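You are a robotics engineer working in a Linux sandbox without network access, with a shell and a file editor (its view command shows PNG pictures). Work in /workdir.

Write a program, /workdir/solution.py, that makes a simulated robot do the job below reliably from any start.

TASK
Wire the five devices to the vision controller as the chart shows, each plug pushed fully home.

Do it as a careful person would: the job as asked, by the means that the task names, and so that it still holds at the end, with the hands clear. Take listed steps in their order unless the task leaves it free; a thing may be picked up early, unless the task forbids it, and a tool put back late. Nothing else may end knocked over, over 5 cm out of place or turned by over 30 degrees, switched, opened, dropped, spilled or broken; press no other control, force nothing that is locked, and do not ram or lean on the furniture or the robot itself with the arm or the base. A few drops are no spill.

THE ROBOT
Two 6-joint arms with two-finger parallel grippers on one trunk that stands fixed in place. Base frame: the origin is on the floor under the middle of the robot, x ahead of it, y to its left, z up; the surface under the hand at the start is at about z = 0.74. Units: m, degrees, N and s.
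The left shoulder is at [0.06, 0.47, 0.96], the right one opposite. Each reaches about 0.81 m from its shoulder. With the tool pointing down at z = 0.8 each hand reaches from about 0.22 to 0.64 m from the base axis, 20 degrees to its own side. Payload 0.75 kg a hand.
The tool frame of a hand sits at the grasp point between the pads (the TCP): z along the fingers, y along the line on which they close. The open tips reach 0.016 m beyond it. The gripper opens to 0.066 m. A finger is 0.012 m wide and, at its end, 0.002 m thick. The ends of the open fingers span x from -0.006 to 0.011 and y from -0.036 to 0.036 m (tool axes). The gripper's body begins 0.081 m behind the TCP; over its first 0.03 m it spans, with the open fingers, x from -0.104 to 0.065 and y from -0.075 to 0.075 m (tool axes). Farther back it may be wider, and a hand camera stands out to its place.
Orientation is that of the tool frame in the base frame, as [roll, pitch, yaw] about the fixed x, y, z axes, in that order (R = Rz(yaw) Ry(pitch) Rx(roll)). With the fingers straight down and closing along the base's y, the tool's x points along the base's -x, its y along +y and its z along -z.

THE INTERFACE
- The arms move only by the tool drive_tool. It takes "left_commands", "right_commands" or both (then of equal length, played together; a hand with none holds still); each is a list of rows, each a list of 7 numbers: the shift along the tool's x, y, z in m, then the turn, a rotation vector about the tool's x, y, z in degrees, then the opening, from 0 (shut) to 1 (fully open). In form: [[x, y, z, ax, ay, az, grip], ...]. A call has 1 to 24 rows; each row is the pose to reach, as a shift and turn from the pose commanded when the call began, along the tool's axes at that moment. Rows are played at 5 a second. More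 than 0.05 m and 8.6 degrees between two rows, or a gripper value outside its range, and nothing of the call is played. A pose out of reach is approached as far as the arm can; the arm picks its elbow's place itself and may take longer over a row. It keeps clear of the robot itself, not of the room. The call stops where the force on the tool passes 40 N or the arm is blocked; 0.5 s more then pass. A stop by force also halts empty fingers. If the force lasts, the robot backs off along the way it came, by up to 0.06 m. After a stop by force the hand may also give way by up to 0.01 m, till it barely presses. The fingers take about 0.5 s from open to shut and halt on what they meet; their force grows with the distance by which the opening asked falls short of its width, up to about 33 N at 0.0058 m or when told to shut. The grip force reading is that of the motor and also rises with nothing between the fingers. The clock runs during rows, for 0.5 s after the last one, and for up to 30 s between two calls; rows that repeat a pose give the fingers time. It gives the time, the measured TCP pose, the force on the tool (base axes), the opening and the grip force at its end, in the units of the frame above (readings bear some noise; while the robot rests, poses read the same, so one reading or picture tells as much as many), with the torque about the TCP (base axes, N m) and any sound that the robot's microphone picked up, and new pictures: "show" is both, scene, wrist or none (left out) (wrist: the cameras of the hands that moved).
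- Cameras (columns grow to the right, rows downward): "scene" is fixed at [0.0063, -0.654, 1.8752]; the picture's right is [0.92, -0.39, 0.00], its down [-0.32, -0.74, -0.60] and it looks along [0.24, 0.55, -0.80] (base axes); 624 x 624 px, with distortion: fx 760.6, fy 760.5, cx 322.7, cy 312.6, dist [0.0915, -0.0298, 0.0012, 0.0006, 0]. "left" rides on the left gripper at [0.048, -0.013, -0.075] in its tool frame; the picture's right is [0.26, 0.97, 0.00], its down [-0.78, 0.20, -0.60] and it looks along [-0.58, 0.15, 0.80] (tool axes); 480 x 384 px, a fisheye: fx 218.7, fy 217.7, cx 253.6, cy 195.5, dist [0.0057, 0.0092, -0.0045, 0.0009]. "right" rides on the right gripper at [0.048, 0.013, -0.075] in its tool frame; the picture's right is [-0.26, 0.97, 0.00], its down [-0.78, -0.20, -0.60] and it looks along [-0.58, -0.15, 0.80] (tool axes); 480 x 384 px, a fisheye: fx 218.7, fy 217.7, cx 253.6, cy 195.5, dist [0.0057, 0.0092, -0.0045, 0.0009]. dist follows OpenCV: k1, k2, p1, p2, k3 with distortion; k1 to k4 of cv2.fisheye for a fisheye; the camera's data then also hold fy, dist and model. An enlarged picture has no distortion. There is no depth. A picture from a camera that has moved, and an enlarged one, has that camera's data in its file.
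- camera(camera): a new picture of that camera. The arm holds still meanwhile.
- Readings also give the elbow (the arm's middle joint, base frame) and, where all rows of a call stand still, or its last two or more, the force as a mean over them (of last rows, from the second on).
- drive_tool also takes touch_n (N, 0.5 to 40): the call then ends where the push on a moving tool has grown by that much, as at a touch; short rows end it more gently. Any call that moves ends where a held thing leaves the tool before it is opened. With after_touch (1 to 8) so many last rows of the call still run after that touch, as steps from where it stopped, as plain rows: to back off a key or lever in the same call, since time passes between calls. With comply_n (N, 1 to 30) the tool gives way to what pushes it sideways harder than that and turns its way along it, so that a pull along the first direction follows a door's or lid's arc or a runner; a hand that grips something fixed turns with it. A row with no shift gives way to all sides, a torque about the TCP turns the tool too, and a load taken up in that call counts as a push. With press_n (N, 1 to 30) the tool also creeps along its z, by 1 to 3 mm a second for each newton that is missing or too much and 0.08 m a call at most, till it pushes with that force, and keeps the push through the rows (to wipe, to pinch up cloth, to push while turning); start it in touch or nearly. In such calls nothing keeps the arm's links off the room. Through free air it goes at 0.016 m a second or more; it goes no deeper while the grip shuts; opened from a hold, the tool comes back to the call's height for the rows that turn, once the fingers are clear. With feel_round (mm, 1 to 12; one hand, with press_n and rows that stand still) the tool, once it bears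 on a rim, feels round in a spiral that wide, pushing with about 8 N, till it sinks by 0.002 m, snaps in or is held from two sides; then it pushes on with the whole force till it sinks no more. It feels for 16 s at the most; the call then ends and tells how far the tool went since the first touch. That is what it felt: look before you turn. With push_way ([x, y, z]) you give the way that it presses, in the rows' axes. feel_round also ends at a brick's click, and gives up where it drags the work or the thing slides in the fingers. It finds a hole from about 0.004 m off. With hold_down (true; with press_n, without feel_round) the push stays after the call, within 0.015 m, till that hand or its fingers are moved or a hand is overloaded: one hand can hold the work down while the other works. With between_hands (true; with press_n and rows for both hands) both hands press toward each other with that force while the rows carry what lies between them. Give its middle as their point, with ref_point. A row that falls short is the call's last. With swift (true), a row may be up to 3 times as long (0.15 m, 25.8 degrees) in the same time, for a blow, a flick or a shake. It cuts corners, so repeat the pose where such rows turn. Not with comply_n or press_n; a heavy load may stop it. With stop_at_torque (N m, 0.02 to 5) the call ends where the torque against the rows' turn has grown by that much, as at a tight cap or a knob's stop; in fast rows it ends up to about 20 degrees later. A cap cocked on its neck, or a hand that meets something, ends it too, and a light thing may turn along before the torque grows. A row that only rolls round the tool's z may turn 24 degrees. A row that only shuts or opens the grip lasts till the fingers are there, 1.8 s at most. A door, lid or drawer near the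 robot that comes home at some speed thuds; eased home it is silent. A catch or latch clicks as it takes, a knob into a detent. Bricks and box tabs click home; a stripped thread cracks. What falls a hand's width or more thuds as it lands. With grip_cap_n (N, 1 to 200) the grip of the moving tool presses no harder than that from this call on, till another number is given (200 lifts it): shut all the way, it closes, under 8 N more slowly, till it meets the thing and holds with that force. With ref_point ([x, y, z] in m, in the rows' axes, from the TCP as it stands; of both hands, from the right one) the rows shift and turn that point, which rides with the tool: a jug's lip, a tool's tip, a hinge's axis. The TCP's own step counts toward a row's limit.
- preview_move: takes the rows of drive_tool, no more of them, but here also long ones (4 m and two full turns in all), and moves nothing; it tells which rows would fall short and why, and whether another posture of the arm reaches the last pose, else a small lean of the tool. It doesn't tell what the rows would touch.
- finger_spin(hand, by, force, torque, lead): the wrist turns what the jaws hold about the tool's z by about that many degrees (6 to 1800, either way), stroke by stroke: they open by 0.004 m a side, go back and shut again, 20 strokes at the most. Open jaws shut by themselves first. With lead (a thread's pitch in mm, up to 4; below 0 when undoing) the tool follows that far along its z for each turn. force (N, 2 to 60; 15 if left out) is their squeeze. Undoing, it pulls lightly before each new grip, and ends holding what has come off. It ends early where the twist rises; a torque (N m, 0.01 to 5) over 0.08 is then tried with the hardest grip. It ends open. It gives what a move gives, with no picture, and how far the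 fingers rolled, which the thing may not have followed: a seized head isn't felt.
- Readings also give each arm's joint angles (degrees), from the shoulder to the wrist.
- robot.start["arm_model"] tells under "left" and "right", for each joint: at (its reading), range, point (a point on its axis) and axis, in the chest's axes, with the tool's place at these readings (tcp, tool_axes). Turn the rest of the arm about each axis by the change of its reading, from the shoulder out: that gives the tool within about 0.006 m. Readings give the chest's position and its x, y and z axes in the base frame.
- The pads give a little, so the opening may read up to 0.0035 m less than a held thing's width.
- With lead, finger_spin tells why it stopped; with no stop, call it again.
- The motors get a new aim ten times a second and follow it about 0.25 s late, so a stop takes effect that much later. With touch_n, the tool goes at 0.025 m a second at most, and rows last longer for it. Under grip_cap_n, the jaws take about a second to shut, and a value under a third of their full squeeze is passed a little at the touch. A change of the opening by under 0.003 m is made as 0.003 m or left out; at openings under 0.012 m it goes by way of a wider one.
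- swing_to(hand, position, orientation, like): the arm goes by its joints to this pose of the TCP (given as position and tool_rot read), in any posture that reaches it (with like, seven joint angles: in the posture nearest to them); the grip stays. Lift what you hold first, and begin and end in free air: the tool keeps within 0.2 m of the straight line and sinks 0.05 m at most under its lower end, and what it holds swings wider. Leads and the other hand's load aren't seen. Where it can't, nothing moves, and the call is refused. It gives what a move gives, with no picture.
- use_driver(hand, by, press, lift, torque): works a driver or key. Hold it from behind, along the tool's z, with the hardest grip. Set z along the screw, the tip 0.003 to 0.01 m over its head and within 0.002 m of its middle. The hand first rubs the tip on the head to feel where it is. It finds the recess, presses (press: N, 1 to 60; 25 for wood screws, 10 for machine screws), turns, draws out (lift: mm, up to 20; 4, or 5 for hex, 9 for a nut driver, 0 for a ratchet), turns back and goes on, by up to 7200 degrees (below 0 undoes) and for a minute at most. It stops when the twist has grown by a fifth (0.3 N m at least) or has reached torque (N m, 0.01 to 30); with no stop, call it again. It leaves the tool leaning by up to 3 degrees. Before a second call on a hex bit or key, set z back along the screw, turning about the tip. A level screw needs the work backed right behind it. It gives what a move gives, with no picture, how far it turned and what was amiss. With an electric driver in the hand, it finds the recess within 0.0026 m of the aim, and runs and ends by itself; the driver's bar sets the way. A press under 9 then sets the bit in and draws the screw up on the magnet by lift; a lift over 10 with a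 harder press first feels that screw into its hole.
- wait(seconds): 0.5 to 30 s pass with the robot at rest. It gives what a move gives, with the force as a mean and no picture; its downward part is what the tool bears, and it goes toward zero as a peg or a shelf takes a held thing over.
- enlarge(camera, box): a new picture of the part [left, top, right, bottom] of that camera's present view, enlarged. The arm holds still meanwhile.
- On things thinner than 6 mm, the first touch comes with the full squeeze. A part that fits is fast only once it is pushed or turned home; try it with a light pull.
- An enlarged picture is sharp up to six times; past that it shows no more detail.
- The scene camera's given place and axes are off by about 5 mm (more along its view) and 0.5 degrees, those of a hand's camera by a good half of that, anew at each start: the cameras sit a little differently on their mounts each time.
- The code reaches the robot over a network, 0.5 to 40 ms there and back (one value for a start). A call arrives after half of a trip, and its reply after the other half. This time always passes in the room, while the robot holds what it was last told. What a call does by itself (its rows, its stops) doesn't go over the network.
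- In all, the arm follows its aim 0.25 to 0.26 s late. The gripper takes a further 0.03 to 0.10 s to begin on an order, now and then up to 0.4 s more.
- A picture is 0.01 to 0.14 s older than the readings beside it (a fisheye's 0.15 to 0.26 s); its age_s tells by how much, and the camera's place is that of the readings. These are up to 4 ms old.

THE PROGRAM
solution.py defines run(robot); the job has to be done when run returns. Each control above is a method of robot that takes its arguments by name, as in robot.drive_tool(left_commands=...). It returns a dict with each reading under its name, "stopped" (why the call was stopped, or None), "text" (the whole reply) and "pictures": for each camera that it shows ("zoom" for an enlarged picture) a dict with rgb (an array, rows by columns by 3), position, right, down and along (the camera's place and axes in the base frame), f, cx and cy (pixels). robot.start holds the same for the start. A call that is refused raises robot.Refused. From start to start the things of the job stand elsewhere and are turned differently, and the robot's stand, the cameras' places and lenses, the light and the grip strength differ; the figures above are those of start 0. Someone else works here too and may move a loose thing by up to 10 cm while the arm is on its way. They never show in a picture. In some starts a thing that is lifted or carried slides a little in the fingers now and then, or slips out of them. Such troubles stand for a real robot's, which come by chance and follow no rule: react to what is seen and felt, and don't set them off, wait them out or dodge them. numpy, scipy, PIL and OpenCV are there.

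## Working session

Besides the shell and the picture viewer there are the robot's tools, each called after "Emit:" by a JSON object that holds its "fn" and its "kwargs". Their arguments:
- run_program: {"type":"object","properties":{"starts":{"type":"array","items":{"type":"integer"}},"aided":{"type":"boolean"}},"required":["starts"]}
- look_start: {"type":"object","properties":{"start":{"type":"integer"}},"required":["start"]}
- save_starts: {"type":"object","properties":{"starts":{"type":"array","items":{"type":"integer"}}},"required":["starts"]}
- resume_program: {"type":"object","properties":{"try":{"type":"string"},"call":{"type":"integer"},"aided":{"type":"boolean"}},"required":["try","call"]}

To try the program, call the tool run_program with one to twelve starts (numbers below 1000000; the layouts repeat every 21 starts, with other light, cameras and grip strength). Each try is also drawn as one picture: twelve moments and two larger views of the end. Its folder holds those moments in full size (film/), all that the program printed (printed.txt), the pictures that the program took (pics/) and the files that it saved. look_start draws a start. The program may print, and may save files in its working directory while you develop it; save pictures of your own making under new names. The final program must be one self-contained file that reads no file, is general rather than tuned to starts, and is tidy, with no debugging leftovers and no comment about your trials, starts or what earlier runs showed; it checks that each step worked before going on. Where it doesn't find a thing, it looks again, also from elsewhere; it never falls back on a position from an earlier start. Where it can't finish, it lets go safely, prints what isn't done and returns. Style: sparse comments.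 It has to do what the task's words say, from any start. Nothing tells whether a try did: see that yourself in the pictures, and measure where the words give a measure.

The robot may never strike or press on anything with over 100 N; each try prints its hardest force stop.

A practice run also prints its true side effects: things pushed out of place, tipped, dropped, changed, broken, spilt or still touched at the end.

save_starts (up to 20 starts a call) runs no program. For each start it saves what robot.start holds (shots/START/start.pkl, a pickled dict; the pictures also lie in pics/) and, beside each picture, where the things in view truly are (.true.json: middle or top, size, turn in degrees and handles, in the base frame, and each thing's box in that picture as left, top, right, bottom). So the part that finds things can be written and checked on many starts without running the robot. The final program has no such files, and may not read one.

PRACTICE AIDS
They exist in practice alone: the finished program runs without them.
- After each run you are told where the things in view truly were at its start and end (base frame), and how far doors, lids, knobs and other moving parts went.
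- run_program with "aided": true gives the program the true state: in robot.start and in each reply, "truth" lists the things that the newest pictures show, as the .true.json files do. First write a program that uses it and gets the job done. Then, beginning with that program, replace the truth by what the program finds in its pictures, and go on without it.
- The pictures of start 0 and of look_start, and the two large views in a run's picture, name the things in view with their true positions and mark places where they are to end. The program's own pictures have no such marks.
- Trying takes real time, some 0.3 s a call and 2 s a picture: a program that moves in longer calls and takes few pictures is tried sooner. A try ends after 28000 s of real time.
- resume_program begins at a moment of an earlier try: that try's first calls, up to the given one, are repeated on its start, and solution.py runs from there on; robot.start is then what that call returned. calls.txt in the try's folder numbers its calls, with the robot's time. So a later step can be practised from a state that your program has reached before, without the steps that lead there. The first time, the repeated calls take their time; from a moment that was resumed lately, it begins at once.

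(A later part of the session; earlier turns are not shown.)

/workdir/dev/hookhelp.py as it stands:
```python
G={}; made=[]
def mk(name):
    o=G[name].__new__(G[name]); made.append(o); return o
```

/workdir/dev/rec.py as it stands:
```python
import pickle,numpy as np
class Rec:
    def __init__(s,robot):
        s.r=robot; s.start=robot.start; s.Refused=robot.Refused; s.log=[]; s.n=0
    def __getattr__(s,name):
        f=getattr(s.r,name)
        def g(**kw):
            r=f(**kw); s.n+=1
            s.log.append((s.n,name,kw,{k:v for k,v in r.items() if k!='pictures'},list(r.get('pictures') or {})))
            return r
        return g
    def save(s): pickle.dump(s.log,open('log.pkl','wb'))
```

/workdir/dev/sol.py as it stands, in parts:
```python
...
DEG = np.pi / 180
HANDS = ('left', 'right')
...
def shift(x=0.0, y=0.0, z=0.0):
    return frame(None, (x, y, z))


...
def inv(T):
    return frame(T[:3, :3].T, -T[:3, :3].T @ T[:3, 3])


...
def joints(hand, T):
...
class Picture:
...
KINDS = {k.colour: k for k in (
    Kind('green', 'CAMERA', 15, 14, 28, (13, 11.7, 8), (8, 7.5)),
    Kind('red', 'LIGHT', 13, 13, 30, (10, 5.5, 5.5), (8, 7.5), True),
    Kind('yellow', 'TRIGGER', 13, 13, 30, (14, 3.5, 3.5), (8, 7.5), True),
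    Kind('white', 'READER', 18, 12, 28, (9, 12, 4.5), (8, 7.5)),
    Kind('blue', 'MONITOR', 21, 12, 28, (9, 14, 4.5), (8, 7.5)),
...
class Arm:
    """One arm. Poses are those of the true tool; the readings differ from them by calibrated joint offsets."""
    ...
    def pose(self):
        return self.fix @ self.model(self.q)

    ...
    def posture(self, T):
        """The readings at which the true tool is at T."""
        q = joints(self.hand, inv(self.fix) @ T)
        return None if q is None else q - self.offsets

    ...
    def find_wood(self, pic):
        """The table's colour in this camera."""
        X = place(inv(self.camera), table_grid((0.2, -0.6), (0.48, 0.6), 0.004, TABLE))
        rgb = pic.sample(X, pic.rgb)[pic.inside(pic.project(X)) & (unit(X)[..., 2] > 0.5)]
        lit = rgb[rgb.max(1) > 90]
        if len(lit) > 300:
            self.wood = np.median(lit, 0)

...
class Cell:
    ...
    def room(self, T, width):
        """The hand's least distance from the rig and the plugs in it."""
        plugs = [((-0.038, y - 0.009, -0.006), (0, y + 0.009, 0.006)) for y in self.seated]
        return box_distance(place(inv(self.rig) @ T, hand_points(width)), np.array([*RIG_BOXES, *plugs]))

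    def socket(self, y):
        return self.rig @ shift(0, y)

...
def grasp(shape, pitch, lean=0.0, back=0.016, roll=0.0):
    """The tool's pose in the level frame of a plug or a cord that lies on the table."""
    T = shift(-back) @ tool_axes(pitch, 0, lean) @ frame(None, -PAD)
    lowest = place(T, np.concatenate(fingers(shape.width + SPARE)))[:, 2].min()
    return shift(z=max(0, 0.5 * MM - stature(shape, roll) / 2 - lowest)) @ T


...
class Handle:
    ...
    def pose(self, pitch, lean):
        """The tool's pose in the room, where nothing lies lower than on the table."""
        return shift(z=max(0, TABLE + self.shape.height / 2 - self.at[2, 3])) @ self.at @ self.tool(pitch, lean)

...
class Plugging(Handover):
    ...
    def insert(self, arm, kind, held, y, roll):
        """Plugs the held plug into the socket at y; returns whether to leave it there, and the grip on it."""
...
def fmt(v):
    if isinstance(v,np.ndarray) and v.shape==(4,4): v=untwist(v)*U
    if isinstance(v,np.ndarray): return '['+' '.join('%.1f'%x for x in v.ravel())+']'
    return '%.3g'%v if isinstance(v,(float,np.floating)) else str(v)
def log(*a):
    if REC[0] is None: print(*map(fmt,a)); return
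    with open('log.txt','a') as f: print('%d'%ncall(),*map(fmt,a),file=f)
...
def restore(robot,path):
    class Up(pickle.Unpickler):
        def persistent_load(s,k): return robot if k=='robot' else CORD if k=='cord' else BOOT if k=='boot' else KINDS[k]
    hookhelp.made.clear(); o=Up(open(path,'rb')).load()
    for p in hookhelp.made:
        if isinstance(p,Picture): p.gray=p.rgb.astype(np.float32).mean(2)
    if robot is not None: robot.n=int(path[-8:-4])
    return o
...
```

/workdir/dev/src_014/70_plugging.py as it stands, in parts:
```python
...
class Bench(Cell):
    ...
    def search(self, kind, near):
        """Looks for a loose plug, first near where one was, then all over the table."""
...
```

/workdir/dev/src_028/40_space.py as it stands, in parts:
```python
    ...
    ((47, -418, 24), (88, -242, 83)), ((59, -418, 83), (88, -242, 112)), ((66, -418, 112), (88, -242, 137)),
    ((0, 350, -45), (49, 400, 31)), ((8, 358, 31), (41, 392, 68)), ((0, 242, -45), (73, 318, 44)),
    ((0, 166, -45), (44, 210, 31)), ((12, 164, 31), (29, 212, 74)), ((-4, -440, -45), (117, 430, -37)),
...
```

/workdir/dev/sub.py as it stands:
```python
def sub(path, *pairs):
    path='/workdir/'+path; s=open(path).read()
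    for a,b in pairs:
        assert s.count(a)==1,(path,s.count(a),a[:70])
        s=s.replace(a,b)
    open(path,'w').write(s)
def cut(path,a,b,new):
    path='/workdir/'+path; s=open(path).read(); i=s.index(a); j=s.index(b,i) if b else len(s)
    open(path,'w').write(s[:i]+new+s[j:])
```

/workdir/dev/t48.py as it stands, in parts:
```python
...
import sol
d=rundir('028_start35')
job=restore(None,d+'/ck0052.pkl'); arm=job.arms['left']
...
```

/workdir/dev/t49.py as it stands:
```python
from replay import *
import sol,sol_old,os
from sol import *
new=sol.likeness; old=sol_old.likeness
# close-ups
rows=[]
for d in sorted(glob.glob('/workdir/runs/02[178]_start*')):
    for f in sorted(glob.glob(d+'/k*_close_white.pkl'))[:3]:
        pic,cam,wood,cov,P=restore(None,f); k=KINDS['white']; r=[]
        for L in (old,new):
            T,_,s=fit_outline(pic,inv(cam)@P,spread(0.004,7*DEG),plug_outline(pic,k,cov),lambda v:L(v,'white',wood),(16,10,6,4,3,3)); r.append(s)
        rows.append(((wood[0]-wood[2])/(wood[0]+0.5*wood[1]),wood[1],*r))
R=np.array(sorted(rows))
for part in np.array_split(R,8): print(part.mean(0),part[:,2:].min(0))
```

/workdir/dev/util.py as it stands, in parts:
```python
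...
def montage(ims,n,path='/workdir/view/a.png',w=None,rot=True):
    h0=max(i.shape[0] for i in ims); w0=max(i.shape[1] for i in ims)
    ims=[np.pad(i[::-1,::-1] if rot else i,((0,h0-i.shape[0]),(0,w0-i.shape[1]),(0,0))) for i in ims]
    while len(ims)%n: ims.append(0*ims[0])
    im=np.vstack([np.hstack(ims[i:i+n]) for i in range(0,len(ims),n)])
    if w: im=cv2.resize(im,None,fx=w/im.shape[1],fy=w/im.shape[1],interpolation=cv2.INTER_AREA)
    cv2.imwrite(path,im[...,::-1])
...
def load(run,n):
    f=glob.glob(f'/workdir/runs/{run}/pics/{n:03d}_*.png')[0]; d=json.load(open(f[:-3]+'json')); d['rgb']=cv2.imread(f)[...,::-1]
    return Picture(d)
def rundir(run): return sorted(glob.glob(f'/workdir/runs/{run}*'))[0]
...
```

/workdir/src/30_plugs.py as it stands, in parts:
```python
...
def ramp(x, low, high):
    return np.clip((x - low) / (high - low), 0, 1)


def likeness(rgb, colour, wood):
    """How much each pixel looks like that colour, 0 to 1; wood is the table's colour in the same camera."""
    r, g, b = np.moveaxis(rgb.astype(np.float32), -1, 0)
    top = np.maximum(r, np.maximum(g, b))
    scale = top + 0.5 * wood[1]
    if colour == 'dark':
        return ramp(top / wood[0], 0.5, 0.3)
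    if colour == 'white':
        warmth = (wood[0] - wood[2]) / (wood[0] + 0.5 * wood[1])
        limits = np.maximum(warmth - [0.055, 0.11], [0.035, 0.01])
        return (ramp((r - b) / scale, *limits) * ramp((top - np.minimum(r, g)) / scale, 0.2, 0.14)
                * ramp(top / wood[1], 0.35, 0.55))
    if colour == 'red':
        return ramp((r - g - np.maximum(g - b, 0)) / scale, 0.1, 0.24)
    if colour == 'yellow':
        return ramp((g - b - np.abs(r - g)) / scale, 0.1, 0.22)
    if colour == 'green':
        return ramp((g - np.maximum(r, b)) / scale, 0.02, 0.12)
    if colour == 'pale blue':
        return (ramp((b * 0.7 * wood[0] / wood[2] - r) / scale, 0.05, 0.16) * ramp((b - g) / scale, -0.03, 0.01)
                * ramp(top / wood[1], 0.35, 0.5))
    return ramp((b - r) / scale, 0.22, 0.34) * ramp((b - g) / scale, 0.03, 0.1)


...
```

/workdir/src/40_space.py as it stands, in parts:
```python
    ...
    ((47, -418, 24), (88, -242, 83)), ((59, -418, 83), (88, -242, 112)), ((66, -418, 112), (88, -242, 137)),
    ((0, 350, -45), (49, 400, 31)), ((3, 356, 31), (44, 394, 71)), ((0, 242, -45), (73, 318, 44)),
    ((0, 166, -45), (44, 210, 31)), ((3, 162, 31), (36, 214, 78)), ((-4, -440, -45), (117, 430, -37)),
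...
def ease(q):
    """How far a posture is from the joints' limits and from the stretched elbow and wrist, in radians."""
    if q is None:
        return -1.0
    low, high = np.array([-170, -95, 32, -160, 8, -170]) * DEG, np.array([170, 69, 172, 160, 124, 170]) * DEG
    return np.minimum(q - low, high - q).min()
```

```bash
cd /workdir/dev && grep -h " rig " ../runs/028_start*/log.txt | awk 'NR%2==0' | cut -c1-230; awk '$1<=41' ../runs/028_start23/log.txt | grep -v option | cut -c1-200; awk '$1>=72 && $1<=137' ../runs/028_start23/log.txt | grep -v option | cut -c1-130
```

```text
32 rig [516.4 46.6 782.0 0.0 0.0 -1.0] [array([-0.87,  0.3 , -0.11,  1.97, -1.66, -0.49]), array([-2.11,  0.07, -0.67,  3.57,  3.17, -0.39])] [3.1 1.2 1.0 4.1 3.5 1.5 1.4]
32 rig [518.7 110.3 782.0 0.0 0.0 1.2] [array([ 1.59,  0.26, -0.33,  0.26,  1.94, -1.61]), array([-0.25,  0.76, -0.88,  2.09, -2.46, -0.42])] [4.0 2.8 2.2 6.7 5.2 4.0 2.3 3.4]
34 rig [520.5 -1.2 782.0 0.0 0.0 -0.3] [array([-0.78,  0.88, -0.72,  3.53, -0.79, -2.69]), array([ 0.61,  1.21, -1.15, -3.66,  0.76, -0.79])] [6.2 1.5 2.0 5.5 5.0 4.9 2.2 2.1 5.0]
34 rig [520.1 2.4 782.0 0.0 0.0 0.0] [array([ 0.59,  0.67, -0.29,  1.35, -0.17,  1.02]), array([ 0.2 ,  0.74, -0.72, -1.3 , -0.66, -1.76])] [5.6 1.8 1.9 5.0 4.1 4.0 1.1 2.2 1.5]
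34 rig [523.4 2.2 782.0 0.0 0.0 0.2] [array([ 1.6 ,  0.65, -0.55, -1.29, -0.07,  2.01]), array([ 0.66,  0.68, -0.87, -1.88, -1.65, -0.26])] [6.5 1.4 1.5 6.6 3.9 3.0 1.2 1.7 3.0]
34 rig [518.0 -6.5 782.0 0.0 0.0 -0.6] [array([ 0.86,  0.14, -0.24, -3.23, -1.54, -2.01]), array([-0.59,  0.54, -0.51, -2.22,  2.  , -2.18])] [2.9 1.5 2.6 5.1 3.0 2.5 0.5 1.8]
34 rig [522.7 -4.3 782.0 0.0 0.0 -0.2] [array([ 0.36,  0.33, -0.52, -1.22, -1.86, -3.61]), array([ 0.39,  0.71, -0.78, -3.74, -0.13,  1.31])] [3.3 1.8 1.3 4.7 2.0 3.3 1.7 1.6 2.3]
34 rig [518.1 5.5 782.0 0.0 0.0 0.7] [array([ 1.66, -0.02, -0.06, -1.4 ,  1.45, -2.13]), array([-0.07,  0.6 , -0.63, -0.05, -0.89, -3.54])] [3.7 1.2 1.7 4.9 4.4 3.6 0.9 2.3]
34 rig [519.3 2.9 782.0 0.0 0.0 0.2] [array([ 1.74,  0.18, -0.29, -2.19,  0.83,  4.11]), array([-1.26,  0.34, -0.85,  2.46,  0.46, -0.94])] [3.2 0.7 2.8 4.9 3.9 3.7 1.3 2.3]
34 rig [517.7 45.6 782.0 0.0 0.0 -0.9] [array([-0.09,  0.44, -0.54, -0.09, -0.86, -5.62]), array([-0.97,  0.09, -0.49,  0.53,  1.93, -0.6 ])] [2.4 1.3 1.0 5.9 4.6 1.3 1.3 0.8]
34 rig [525.4 4.2 782.0 0.0 0.0 0.5] [array([ 1.64,  0.39, -0.44, -1.3 , -0.35,  1.43]), array([-0.39,  0.46, -0.76,  1.03, -2.33, -1.06])] [3.9 1.3 1.4 5.2 3.9 2.8 0.9 1.5]
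34 rig [521.9 1.9 782.0 0.0 0.0 0.3] [array([ 0.98,  0.8 , -0.57,  0.52,  0.28, -1.07]), array([ 1.88,  1.05, -0.83, -5.93, -1.78, -4.4 ])] [6.7 3.1 2.4 6.0 4.4 4.3 2.7 2.9 2.9]
0 mount left 0.899 [0.5 1.1 2.0 -0.0 0.0 -0.0] [233.0 193.0 156.0]
4 mount left 0.985 [0.2 1.0 1.6 -0.1 0.1 -0.1] [203.0 167.0 134.0]
4 mount right 0.892 [1.2 -1.0 -1.5 -0.0 -0.0 0.1] [239.0 198.0 160.0]
8 mount right 0.895 [1.1 -1.0 -2.0 -0.0 -0.1 0.2] [220.0 182.0 147.0]
13 sight left -0 43 [-93.3 -19.5 27.1 -2.0 2.7 -0.6]
15 sight left 0.066 33 [-1.6 -0.9 -0.2 0.2 -0.7 0.4]
17 sight left 0.11 30 [0.6 -0.9 -3.1 0.6 -0.5 0.3]
19 sight left 0.188 19 [-4.3 -5.2 1.9 -1.1 0.2 0.4]
21 sight left 0.28 10 [-1.6 -4.7 1.3 -0.6 -0.3 -0.3]
21 rig [508.6 97.6 782.0 0.0 0.0 -0.4] [array([ 0.  ,  0.27, -0.35,  0.25,  1.95, -1.61]), array([0., 0., 0., 0., 0., 0.])] [4.0 2.8 2.2 6.7 5.3]
26 sight right -0.06 36 [-1.5 -4.8 -16.6 1.6 -1.8 1.7]
28 sight right -0.066 23 [-0.3 1.5 -0.6 0.1 1.5 0.4]
30 sight right -0.195 11 [1.7 1.3 1.5 -1.0 -0.1 0.3]
32 sight right -0.33 0 [0.0 0.0 0.0 0.0 0.0 0.0]
32 rig [518.7 110.3 782.0 0.0 0.0 1.2] [array([ 1.59,  0.26, -0.33,  0.26,  1.94, -1.61]), array([-0.25,  0.76, -0.88,  2.09, -2.46, -0.42])] [4.0 2.8 2.2 6.7 5.2 4.0 2.3 3.4]
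34 outlook left 64 64 [2.3 -2.4 -1.3 0.3 -0.5 0.3]
39 outlook right 82 82 [-0.1 -2.9 -0.3 -0.2 0.4 -0.4]
39 CHECKPOINT white
41 ends white 0.91 0.90 (True, '[437.0 97.1 -90.0]', 45) (True, '[396.0 90.1 -90.0]', 36)
41 errands (-0.066, 0.0) (-0.195, 0.0) 0.1p 0.7p 4.6p 10.1p 9.4p
41 PLUG white left -0.066 [437.0 97.1 -90.0] (0.016, 0) [30.0 0.0 0.0 0.0]
72 ends white 0.83 (True, '[382.4 -6.1 -80.0]', 32)
72 errands (-0.195, 0.0) 3.6p 4.5p 14.2p
72 PLUG white right -0.195 [382.4 -6.1 -80.0] (0.016, 0) [15.0 10.0 -0.0 0.0]
74 lying [0.88, 0.72] 0.875 [384.4 -3.8 744.7 0.3 0.2 -76.9]
74 hindrance 0.016 0
76 lying [0.86, 0.4] 0.862 [383.8 -4.1 744.6 0.6 0.7 -76.7]
77 down [0.3 -0.1 -0.7] [-5.8 -11.9 2.3]
78 grip 17.4
78 inhand 0
81 face 5 [-1.0 1.4 1.6]
81 held 0.745 [-1.4 -0.1 -0.6 -2.9 -0.9 -0.0]
82 near [-14.5 -0.7 -0.1 -0.0 0.1 0.0] F [-6.6 -5.5 1.9] w 17.4
83 face 6 [0.8 0.3 0.2]
83 held 0.883 [-0.2 -0.0 0.0 -1.2 0.6 -0.2]
84 at [-7.6 1.8 -0.4 -0.1 -0.1 0.3] F [-7.2 -6.7 0.8] w 17.4
85 face 7 [-0.2 0.2 -0.2]
85 held 0.915 [0.0 -0.1 -0.1 -0.2 0.0 -0.1]
86 at [-3.3 -1.2 -0.3 0.1 0.1 -0.0] F [-7.2 -6.1 1.0] w 17.4
87 at [-2.2 0.3 -0.9 -0.1 -0.1 0.0] F [-6.7 -5.9 0.8] w 17.4
88 at [-3.1 -0.0 0.4 0.3 0.1 -0.1] F [-6.6 -6.1 1.0] w 17.1
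89 touch [-0.3 1.8 0.2 -0.2 0.1 0.2] F [-8.2 -6.8 0.9] w 17.1
90 touch [0.0 2.2 -0.6 -0.4 0.4 0.1] F [-12.3 -7.7 1.7] w 17.1
91 touch [-0.1 2.9 -1.3 -0.4 0.6 0.3] F [-14.9 -8.5 2.0] w 17.1
92 face 4 [0.0 -0.3 0.3]
92 held 0.985 [0.0 -0.0 -0.0 0.1 -0.2 -0.0]
92 missed [0.3 2.8 -0.5 -0.3 0.4 0.3] F [-14.9 -8.5 2.0] w 17.1
95 near [-13.0 -0.7 1.0 0.0 -0.0 0.1] F [-6.4 -5.1 1.7] w 17.1
96 face 6 [-0.1 -0.2 -0.4]
96 held 0.991 [0.1 0.0 0.0 0.1 -0.0 -0.0]
97 at [-5.3 -0.1 -0.2 -0.3 -0.0 0.0] F [-7.2 -6.7 1.2] w 17.1
98 face 4 [0.1 0.4 0.1]
98 held 0.986 [-0.0 0.0 0.0 0.0 -0.2 -0.0]
99 at [-3.2 0.6 0.5 0.1 -0.0 0.0] F [-7.0 -7.5 0.9] w 17.1
100 at [-3.8 -0.4 0.4 -0.2 0.2 -0.0] F [-8.0 -6.2 1.1] w 17.1
101 at [-2.3 -0.3 -0.6 0.1 -0.0 -0.2] F [-7.3 -7.0 0.2] w 17.1
102 at [-2.4 0.9 0.4 0.1 0.1 0.0] F [-5.1 -4.5 1.2] w 17.1
103 touch [-0.5 1.0 -0.4 -0.0 0.1 0.1] F [-6.9 -7.1 1.0] w 17.1
104 touch [-0.2 1.4 -0.7 -0.2 0.3 0.5] F [-11.6 -7.3 2.3] w 17.1
105 touch [0.0 1.9 -1.0 -0.1 0.3 0.6] F [-16.3 -7.7 3.5] w 17.1
107 felt [4.6 -0.5 -1.4 -1.1 2.3 3.8] F [-10.0 -9.1 -1.8] w 17.1
108 push 6 [5.3 0.2 -3.7 -0.3 1.0 -0.1] [-8.0 2.4 8.2]
109 push 10 [5.5 0.5 -3.9 -0.2 0.9 -0.1] [-12.7 2.2 5.6]
110 push 13 [5.5 0.7 -3.9 -0.2 0.9 0.0] [-17.0 0.9 4.8]
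111 push 16 [5.6 0.9 -4.0 -0.3 0.8 0.1] [-19.7 1.6 4.1]
112 relax [5.6 -0.0 -3.8] [-1.0 5.8 3.0]
113 face 3 [0.3 0.2 0.4]
113 held 0.87 [-1.6 -0.1 2.1 1.8 -5.4 -0.6]
113 missed [4.6 0.1 -0.1 1.5 -4.6 -0.5] F [-1.0 5.8 3.0] w 17.1
116 near [-14.4 0.1 0.2 0.0 -0.1 0.1] F [-8.2 -6.6 1.0] w 17.1
117 face 7 [-0.6 0.4 0.0]
117 held 0.976 [0.2 0.2 -0.6 -0.0 1.6 1.0]
118 at [-4.8 -1.0 -1.2 -0.1 0.1 -0.1] F [-7.0 -7.7 0.4] w 17.1
119 face 6 [0.0 -0.5 0.4]
119 held 0.972 [0.0 0.1 0.0 0.3 -0.3 0.2]
120 at [-2.3 0.6 0.6 -0.1 0.0 0.2] F [-7.5 -6.5 0.8] w 17.1
121 at [-4.0 -0.2 0.6 0.0 -0.1 -0.1] F [-7.4 -7.0 0.8] w 17.1
122 at [-3.5 1.4 -0.7 0.1 -0.1 -0.0] F [-8.1 -6.9 0.7] w 17.1
123 at [-2.2 -1.6 0.6 -0.1 0.0 0.0] F [-6.3 -5.8 0.5] w 17.1
124 touch [-0.1 0.6 -0.1 -0.1 0.1 0.2] F [-9.5 -8.1 2.3] w 17.1
125 touch [0.3 1.0 -0.2 -0.1 0.4 0.3] F [-14.6 -9.3 3.2] w 17.1
126 touch [0.3 1.0 -0.1 -0.2 0.6 0.2] F [-17.5 -10.5 3.7] w 17.1
127 HEARD snap
128 felt [8.1 -0.3 -0.8 -1.0 1.8 0.5] F [-9.3 -8.8 -3.7] w 17.1
129 push 6 [8.7 0.1 -1.5 -0.3 0.9 0.1] [-6.2 2.6 9.5]
130 relax [8.6 -0.0 -1.4] [-3.0 4.0 3.2]
133 gap 4 0.963 [-0.3 0.3 0.1 0.2 0.4 -0.7]
133 CHECKPOINT red
```

```bash
cd /workdir && python3 - <<'EOF'
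import sys; sys.path.insert(0,'/workdir/dev')
from sub import *
sub('src/40_space.py',("((3, 356, 31), (44, 394, 71))","((8, 358, 31), (41, 392, 68))"))
EOF
python3 build.py; cd dev; cat > t51.py <<'EOF'
from util import *
import sol
for run in ('028_start23','021_start2','018_start2','028_start21'):
    if not glob.glob('/workdir/runs/'+run): continue
    job=restore(None,sorted(glob.glob('/workdir/runs/'+run+'/ck*.pkl'))[0]); arm=job.arms['left']; k=KINDS['green']; print(run,job.rig[:3,3])
    for p in range(10,46,5):
        P=[job.socket(0.375)@shift(x,0,z)@grasp(k,p*DEG) for x,z in ((0.003,0),(-0.05,0.02))]
        print(p,[(round(job.room(T,0.024)*1000),round(ease(arm.posture(T))/DEG),fmt(arm.posture(T)[3:5]/DEG)) for T in P])
EOF
python3 t51.py; sed -i 's/^import sol,sol_old,os/import sol_old,sol,os,hookhelp; hookhelp.G=vars(sol)/' t49.py; python3 t49.py;  grep -h " rig " ../runs/0{18,21,27,28}_start*/log.txt | awk 'NR%2==0{print int($4/10+100.5)*10-1000}' | sort -n | uniq -c | tr '\n' ';'
```

```text
028_start23 [0.52 0.11 0.78]
10 [(-1, 26, '[-0.5 33.9]'), (53, 23, '[-0.6 31.5]')]
15 [(3, 18, '[-0.7 26.2]'), (59, 16, '[-0.9 24.1]')]
20 [(7, 10, '[-1.2 18.3]'), (60, 8, '[-1.4 16.5]')]
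25 [(7, 2, '[-2.2 10.3]'), (60, 1, '[-2.9 8.6]')]
30 [(7, -6, '[-7.7 2.0]'), (60, -8, '[-15.2 0.4]')]
35 [(7, -13, '[-172.6 2.7]'), (60, -14, '[-173.5 4.4]')]
40 [(7, -17, '[-177.1 11.4]'), (60, -17, '[-176.9 13.4]')]
45 [(7, -18, '[-178.1 20.4]'), (60, -18, '[-177.8 22.7]')]
021_start2 [0.52 0.11 0.78]
10 [(-1, 26, '[-0.4 33.9]'), (53, 23, '[-0.5 31.5]')]
15 [(3, 18, '[-0.7 26.2]'), (59, 16, '[-0.9 24.1]')]
20 [(7, 10, '[-1.3 18.4]'), (60, 9, '[-1.6 16.5]')]
25 [(7, 2, '[-2.5 10.3]'), (60, 1, '[-3.3 8.6]')]
30 [(7, -6, '[-9.0 2.1]'), (60, -8, '[-17.7 0.5]')]
35 [(7, -11, '[-170.9 2.7]'), (60, -12, '[-172.1 4.4]')]
40 [(7, -16, '[-176.4 11.4]'), (60, -16, '[-176.1 13.3]')]
45 [(7, -18, '[-177.5 20.4]'), (60, -17, '[-177.2 22.7]')]
028_start21 [0.52 0.05 0.78]
10 [(-1, 31, '[-0.4 39.3]'), (53, 29, '[-0.1 36.6]')]
15 [(3, 24, '[1.0 31.6]'), (59, 21, '[1.7 29.2]')]
20 [(7, 16, '[3.5 23.8]'), (60, 14, '[5.0 21.7]')]
25 [(7, 8, '[8.9 15.9]'), (60, 6, '[12.6 14.1]')]
30 [(7, 0, '[27.8 8.3]'), (60, -1, '[42.8 7.2]')]
35 [(7, -2, '[121.7 6.4]'), (60, 0, '[131.8 8.2]')]
40 [(7, 5, '[155.5 13.9]'), (60, 5, '[155.1 16.1]')]
45 [(7, -3, '[162.8 22.5]'), (60, -2, '[161.6 25.0]')]
[  0.15 176.15   0.85   0.83] [0.64 0.44]
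[  0.17 182.23   0.88   0.86] [0.59 0.52]
[  0.19 181.38   0.86   0.86] [0.52 0.52]
[  0.2  173.92   0.81   0.82] [0.46 0.51]
[  0.21 173.77   0.77   0.78] [0.58 0.63]
[  0.22 181.69   0.81   0.83] [0.32 0.33]
[  0.24 160.46   0.87   0.88] [0.74 0.76]
[  0.26 164.08   0.85   0.87] [0.72 0.73]
      2 -10;     33 0;      6 10;      5 50;      2 110;
```

```bash
cd /workdir/dev && cat > t52.py <<'EOF'
from util import *
import sol,sol_old
d=rundir('028_start35'); F=sorted(glob.glob(d+'/pics/*_zoom.png'),key=lambda f:int(os.path.basename(f).split('_')[0]))
st=pickle.load(open('/workdir/shots/35/start.pkl','rb'))
class C: pass
c=C(); c.robot=C(); c.robot.start=st
arms={h:sol.Arm(c,h) for h in HANDS}
for i,h in enumerate(HANDS):
    a=arms[h]; a.find_wood(a.lens); print(a.wood)
    f=F[i]; j=json.load(open(f[:-3]+'json')); j['rgb']=cv2.imread(f)[...,::-1]; p=Picture(j); a.read=p.pose@inv(a.rated_mount); a.q=joints(h,a.read); a.find_wood(p); print(a.wood)
ref=cv2.imread(d+'/d0146_white.jpg')[::-1,::-1].astype(float)
k=min(range(len(F)),key=lambda i:np.abs(cv2.imread(F[i])-ref).mean() if cv2.imread(F[i]).shape==ref.shape else 1e9)
ims=[]
for f,h in ((F[k],'right'),(F[k-1],'right'),(F[k-2],'left')):
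    rgb=cv2.imread(f)[...,::-1]; ims.append(rgb.copy())
    for L in (sol_old.likeness,sol.likeness): ims.append(np.repeat(np.uint8(255*L(rgb,'white',arms[h].wood))[...,None],3,2))
montage(ims,3,w=1200)
EOF
python3 t52.py
```

```text
[192. 175. 152.]
[190. 172. 146.]
[182. 176. 157.]
[177. 172. 154.]
```

View /workdir/view/a.png

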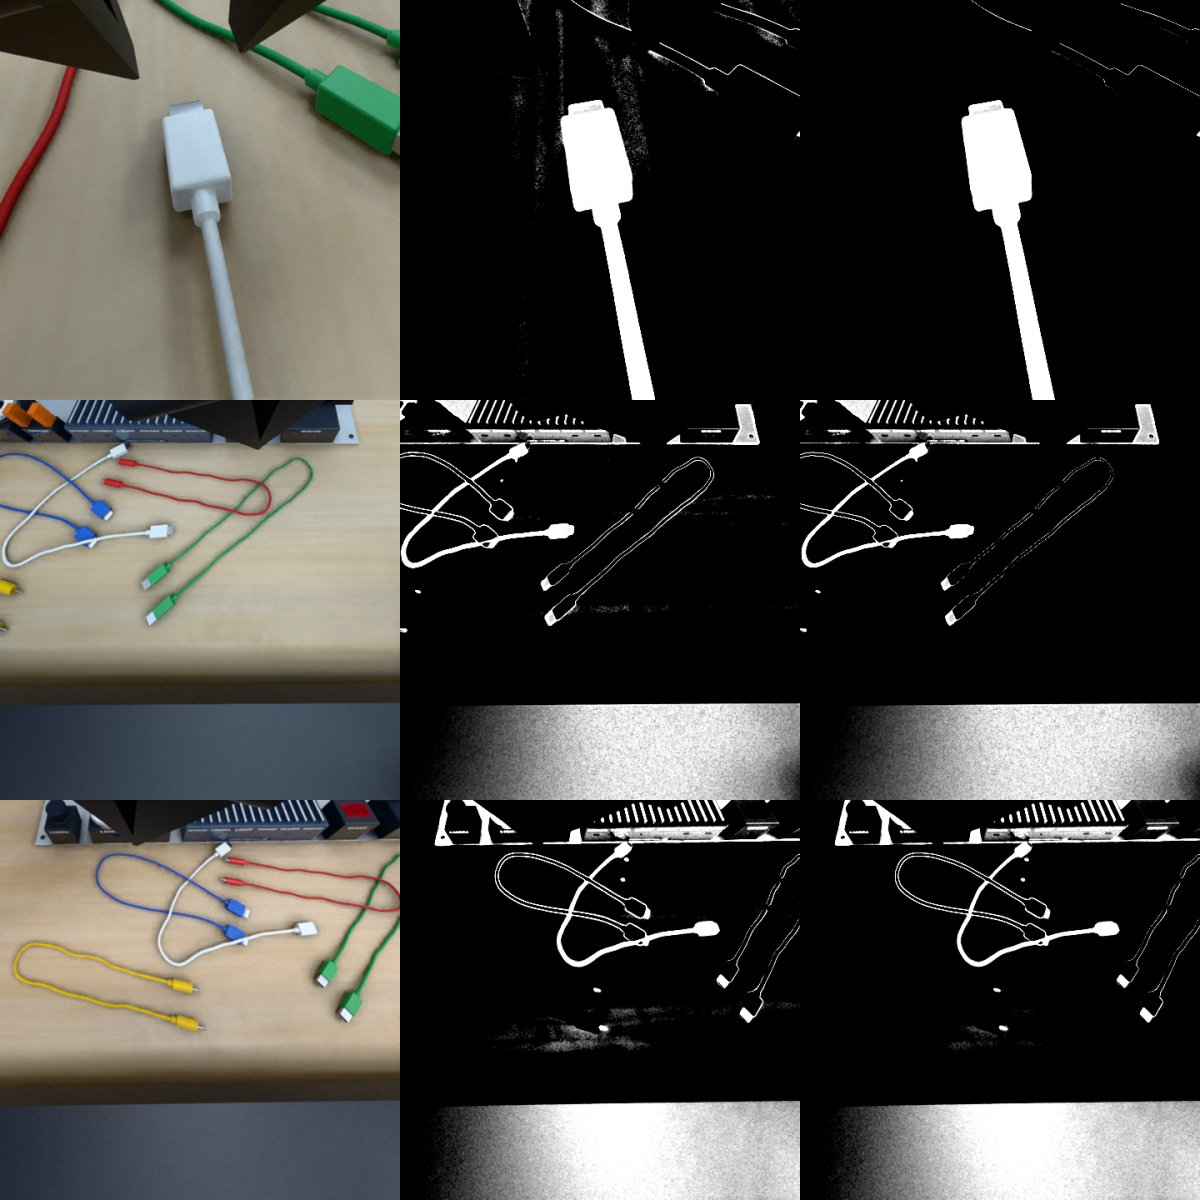

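```bash
cd /workdir && python3 - <<'EOF'
import sys; sys.path.insert(0,'/workdir/dev')
from sub import *
sub('src/30_plugs.py',
("""        limits = np.maximum(warmth - [0.055, 0.11], [0.035, 0.01])
        return (ramp((r - b) / scale, *limits) * ramp((top - np.minimum(r, g)) / scale, 0.2, 0.14)
                * ramp(top / wood[1], 0.35, 0.55))""",
"""        return (ramp((r - b) / scale, 0.8 * warmth - 0.015, 0.6 * warmth - 0.025)
                * ramp((top - np.minimum(r, g)) / scale, 0.2, 0.14) * ramp(top / wood[1], 0.35, 0.55))"""))
EOF
python3 build.py; awk '$1>=275' runs/028_start36/log.txt | grep -v option | cut -c1-130; echo; awk '$1>=308' runs/028_start27/log.txt | grep -v option | cut -c1-130; python3 dev/vv.py 028 5 36:276-313 27:308-367; python3 dev/tv.py 028_start27 2 308-367
```

```text
275 ends yellow 0.66 0.64 (True, '[386.5 -20.1 -140.0]', 60) (True, '[332.9 -36.2 -160.0]', 60)
275 errands (-0.022, 0.0) (0.188, 0.7) 8.0r
275 MOVE yellow left -0.022 [336.4 -36.1 -154.6] (0.023, 0.004) [10.0 0.0] to [288.0 58.2 172.7]
277 lying [0.89, 0.89] 0.893 [337.4 -37.7 745.3 0.1 5.7 -154.0]
277 hindrance 0.023 0.000291
279 lying [0.84, 0.85] 0.848 [336.6 -38.0 744.1 -0.0 4.6 -154.7]
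280 down [1.9 -1.6 5.6] [-2.2 2.8 7.0]
283 CHECKPOINT yellow
288 ends yellow 0.69 0.66 (True, '[386.5 -19.8 -140.0]', 60) (True, '[335.0 -39.6 -150.0]', 60)
288 errands (-0.022, 0.0) (0.188, 0.8) 6.9p
288 PLUG yellow left -0.022 [335.0 -39.6 -150.0] (0.016, 0.004) [25.0 0.0 0.0 0.0]
290 lying [0.91] 0.906 [337.2 -37.9 742.8 -0.9 4.3 -153.5]
290 hindrance 0.016 0.0135
292 lying [0.96] 0.964 [337.0 -38.5 743.7 -0.3 5.0 -153.6]
293 down [0.7 1.8 -1.1] [-2.3 5.2 2.7]
294 grip 11.6
294 inhand 0
296 HEARD pop
298 face 4 [-1.3 -0.6 1.4]
298 held 0.83 [-0.1 -0.3 0.2 0.3 -3.7 -0.7]
299 near [-14.0 0.9 0.1 0.3 -0.1 -0.1] F [-6.1 8.9 1.2] w 11.6
300 face 5 [0.3 -0.6 -0.6]
300 held 0.964 [-0.3 -0.1 0.2 0.0 -0.9 -0.3]
301 at [-5.6 0.6 -0.5 0.2 0.2 -0.1] F [-6.2 9.0 1.1] w 11.6
302 face 4 [-0.2 0.7 -0.3]
302 held 0.935 [-0.2 -0.1 0.2 -0.0 0.1 -0.1]
303 at [-3.3 0.0 0.2 -0.1 -0.0 0.1] F [-7.1 9.2 1.3] w 11.6
304 touch [-0.6 -1.4 -0.5 -0.0 0.1 0.1] F [-8.8 10.3 1.2] w 11.6
305 touch [-0.4 -1.8 -0.9 0.2 0.5 -0.1] F [-8.1 5.1 2.8] w 11.6
306 touch [-0.3 -2.6 -2.2 0.3 0.6 0.1] F [-18.2 12.8 3.9] w 11.6
307 face 4 [0.2 -0.6 0.8]
307 held 0.946 [-0.1 0.4 0.7 -0.1 -2.3 1.3]
307 missed [0.1 -2.2 -0.3 0.3 -1.7 1.5] F [-18.2 12.8 3.9] w 11.6
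310 near [-12.8 -1.2 0.5 -0.0 -0.2 -0.2] F [-6.8 8.7 0.6] w 11.6
311 face 5 [0.1 0.1 -0.6]
311 held 0.947 [0.4 0.1 -0.1 0.0 -0.5 0.3]
312 at [-5.8 -0.0 -0.7 0.0 0.1 0.2] F [-7.3 8.6 1.5] w 11.6
313 face 5 [0.2 -0.5 0.2]
313 held 0.949 [-0.2 -0.0 0.1 0.1 -0.0 0.0]

308 ends yellow 0.86 (True, '[205.4 95.7 -100.0]', 60)
308 errands (-0.022, 0.0) 14.0p 7.7r
308 MOVE yellow right -0.022 [205.4 95.7 -100.0] (0.016, 0) [-10.0 -30.0] to [315.0 -180.0 -76.4]
310 lying [0.98] 0.976 [205.5 95.4 745.0 0.0 -1.6 -101.3]
310 hindrance 0.016 0
312 lying [1.0] 0.996 [204.4 94.9 743.6 -0.9 -0.0 -102.4]
313 down [0.9 0.4 1.0] [5.5 11.5 -4.6]
314 grip 0
317 CHECKPOINT yellow
322 ends yellow 0.83 (True, '[198.9 97.5 -110.0]', 60)
322 errands (-0.022, 0.0) 10.2r
322 MOVE yellow left -0.022 [198.9 97.5 -110.0] (0.039, 0.0) [10.0 -30.0] to [345.0 -60.0 -57.0]
324 lying [1.0] 0.996 [202.7 95.8 743.9 -0.4 2.6 -106.4]
324 hindrance 0.039 0
326 lying [0.99] 0.994 [200.7 95.1 743.7 -1.0 1.0 -105.6]
327 down [-0.3 -0.1 0.1] [0.5 -1.0 2.8]
328 grip 0
331 CHECKPOINT yellow
336 ends yellow 0.64 (True, '[179.9 105.7 -110.0]', 60)
336 errands (-0.022, 0.0) 11.4r 11.4r
336 MOVE yellow left -0.022 [213.6 182.5 -117.5] cord 0.045 [20.0 -20.0] to [278.6 -89.5 -68.0]
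340 cord 0.844 [0.8 0.5 -6.0 0.0 0.0 0.0]
340 hindrance 0 0
340 hindrance 0 0
342 down [1.4 -1.3 4.4] [1.8 1.3 18.7]
343 grip 2.7
345 STOP left stopped in row 1 (left hand): the held thing left the tool; the commanded pose is now the measured one []
345 lay [282.0 -86.7 766.3 -158.8 18.7 119.1] 0
347 CHECKPOINT yellow
354 ends yellow 0.90 (True, '[198.9 131.7 -110.0]', 60)
354 errands (-0.022, 0.0) 10.9r 10.6r
354 MOVE yellow left -0.022 [233.1 219.2 -113.3] cord 0.055 [10.0 -10.0] to [353.6 -43.5 -78.8]
358 cord 0.888 [0.1 0.8 -2.0 0.0 0.0 -5.0]
358 hindrance 0 0
358 hindrance 0 0
360 down [-0.6 -0.3 1.0] [0.5 -1.3 5.5]
361 grip 3.3
365 lay [355.9 -43.9 765.1 -169.8 9.8 102.9] 3.3
367 CHECKPOINT yellow
19
```

View /workdir/view/a.png

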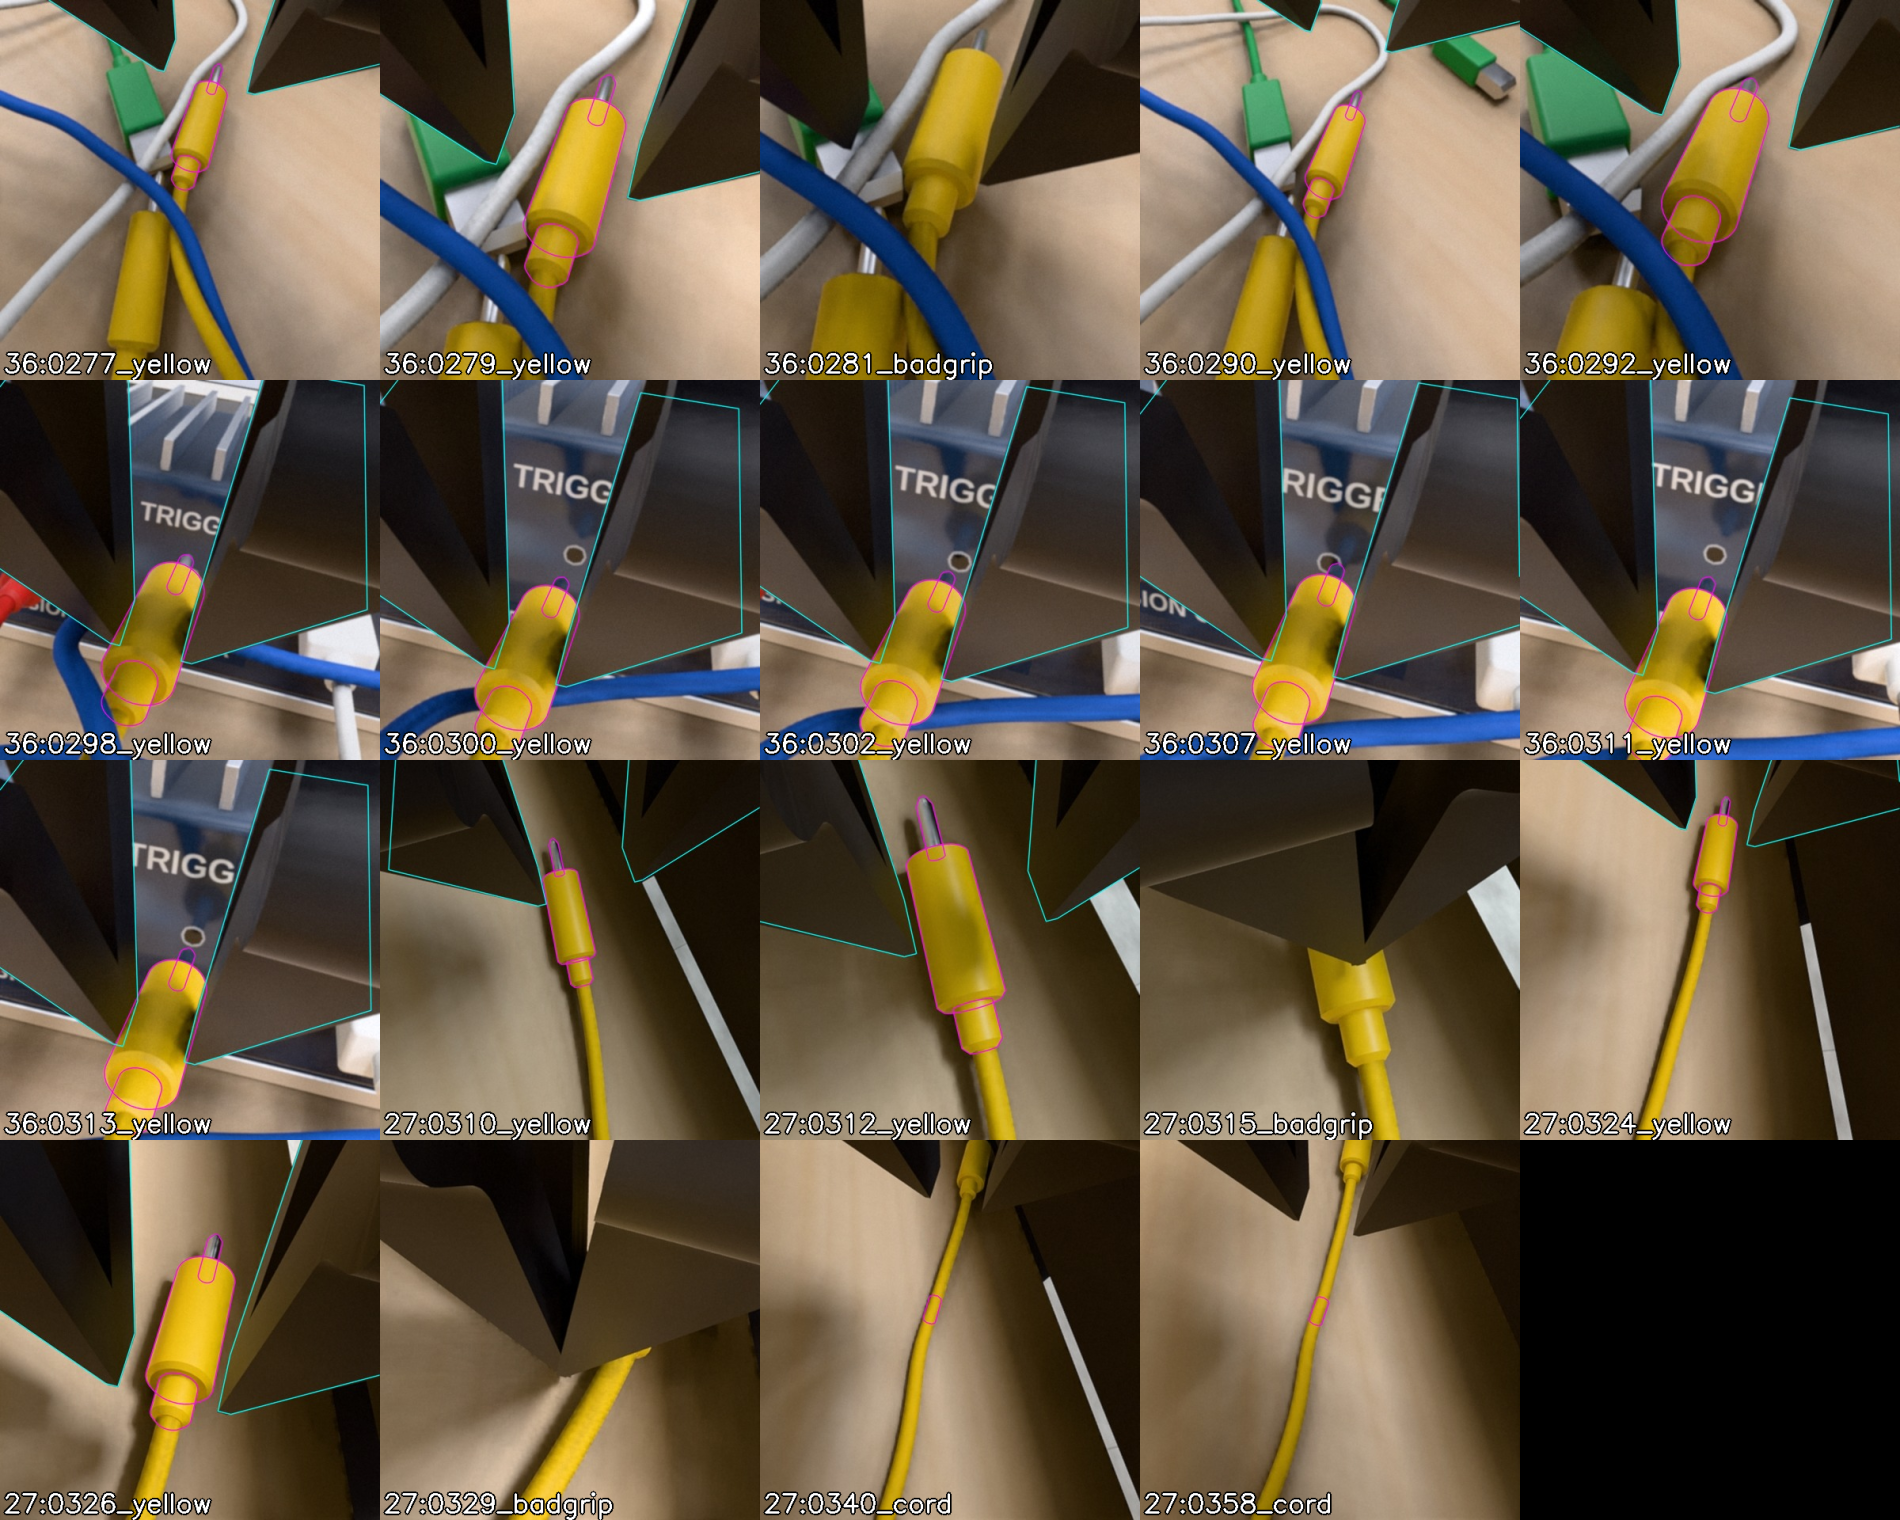

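View /workdir/view/b.png

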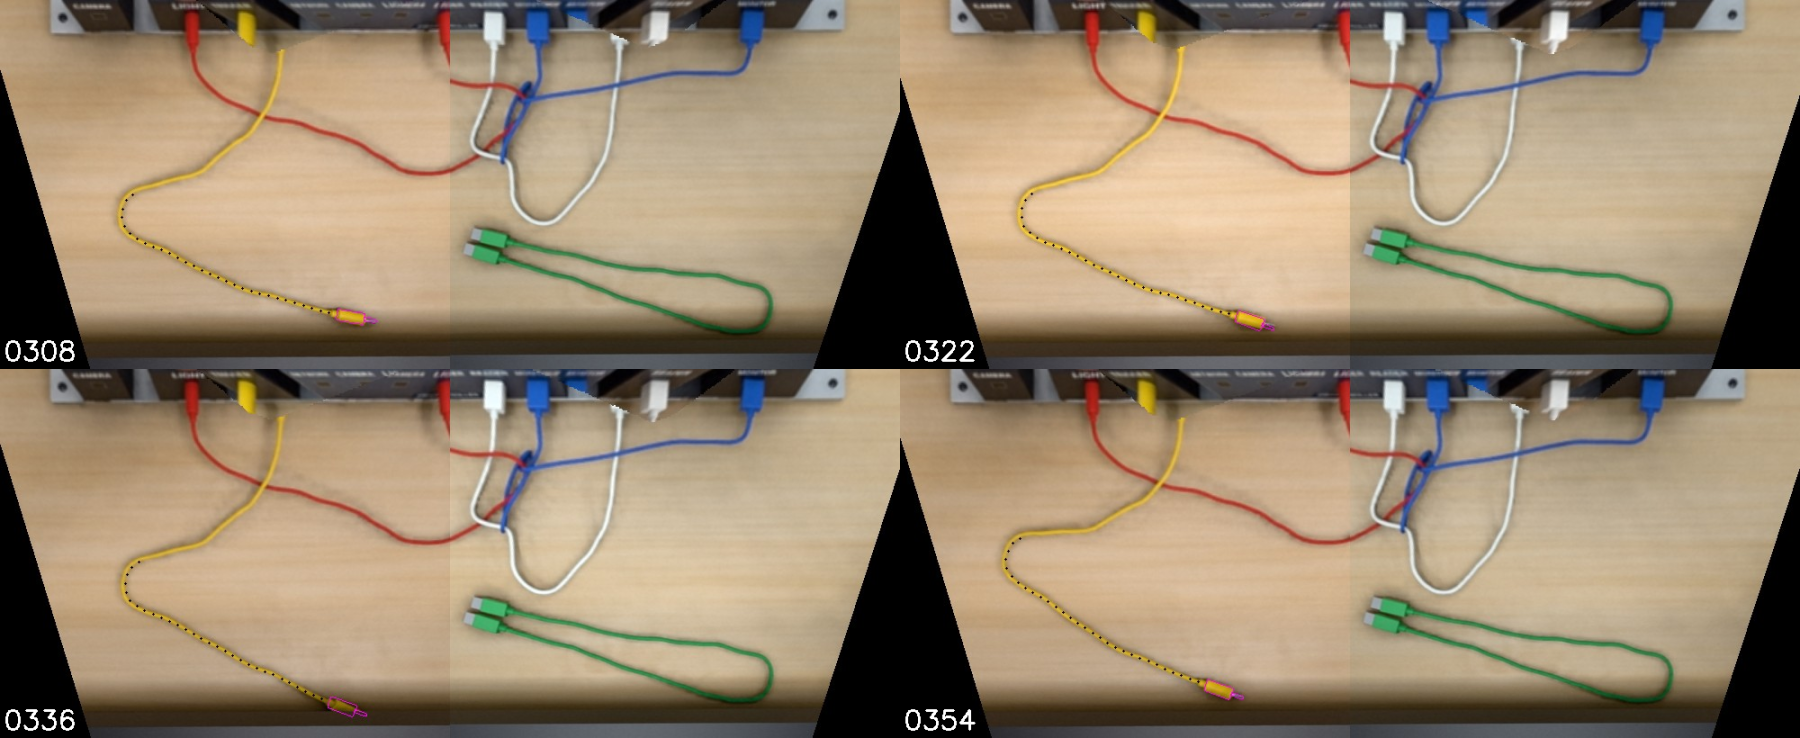

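```bash
cd /workdir && cat > dev/t53.py <<'EOF'
import glob,re,collections
S=collections.defaultdict(lambda:[0,0]); bad=[]
for f in sorted(glob.glob('/workdir/runs/02[1-9]_*/log.txt')+glob.glob('/workdir/runs/03*/log.txt')):
    cur=None
    for l in open(f):
        p=l.split()
        if len(p)<2: continue
        if p[1] in('MOVE','PLUG','PASS'):
            m=re.findall(r'\[([^\]]*)\]',l); lean=abs(float(m[1].split()[1]))
            b=re.search(r'\((\d\.\d+), ([\d.]+)\)',l)
            t='cord' if not b else 'boot' if float(b[1])>0.03 else ('round' if p[2] in('red','yellow') else 'box')+('L' if float(b[2]) else '')
            cur=(t,lean,f.split('/')[-2],p[0],p[2]); st=0
        elif cur and p[1]=='down' and st==0: S[cur[:2]][0]+=1; st=1
        elif cur and p[1]=='grip' and st==1: st=2 if float(p[2])>1.3 else 3
        elif cur and p[1]=='STOP' and 'left the tool' in l and st==2: st=3
        elif cur and p[1]=='CHECKPOINT':
            if st==2: S[cur[:2]][1]+=1
            elif st: bad.append(cur)
            cur=None
for k in sorted(S): print(k,S[k])
print([(b[0],b[1],b[2][:3]+b[2][9:],b[3]) for b in bad if b[1]>=20])
EOF
python3 dev/t53.py
```

```text
('boot', 0.0) [21, 20]
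('boot', 10.0) [4, 4]
('boot', 20.0) [4, 3]
('boot', 30.0) [6, 4]
('box', 0.0) [258, 249]
('box', 10.0) [63, 62]
('box', 20.0) [9, 8]
('box', 30.0) [1, 1]
('boxL', 0.0) [45, 37]
('boxL', 10.0) [8, 6]
('boxL', 40.0) [2, 0]
('cord', 0.0) [34, 33]
('cord', 10.0) [4, 4]
('cord', 20.0) [8, 6]
('round', 0.0) [109, 105]
('round', 10.0) [27, 27]
('round', 20.0) [14, 13]
('round', 30.0) [6, 4]
('roundL', 0.0) [23, 17]
('roundL', 10.0) [4, 4]
[('boot', 20.0, '0218', '421'), ('boxL', 40.0, '02311', '327'), ('boxL', 40.0, '02311', '348'), ('round', 20.0, '02726', '157'), ('cord', 20.0, '02732', '381'), ('boot', 30.0, '02737', '97'), ('round', 30.0, '02827', '308'), ('boot', 30.0, '02827', '322'), ('cord', 20.0, '02827', '336')]
```

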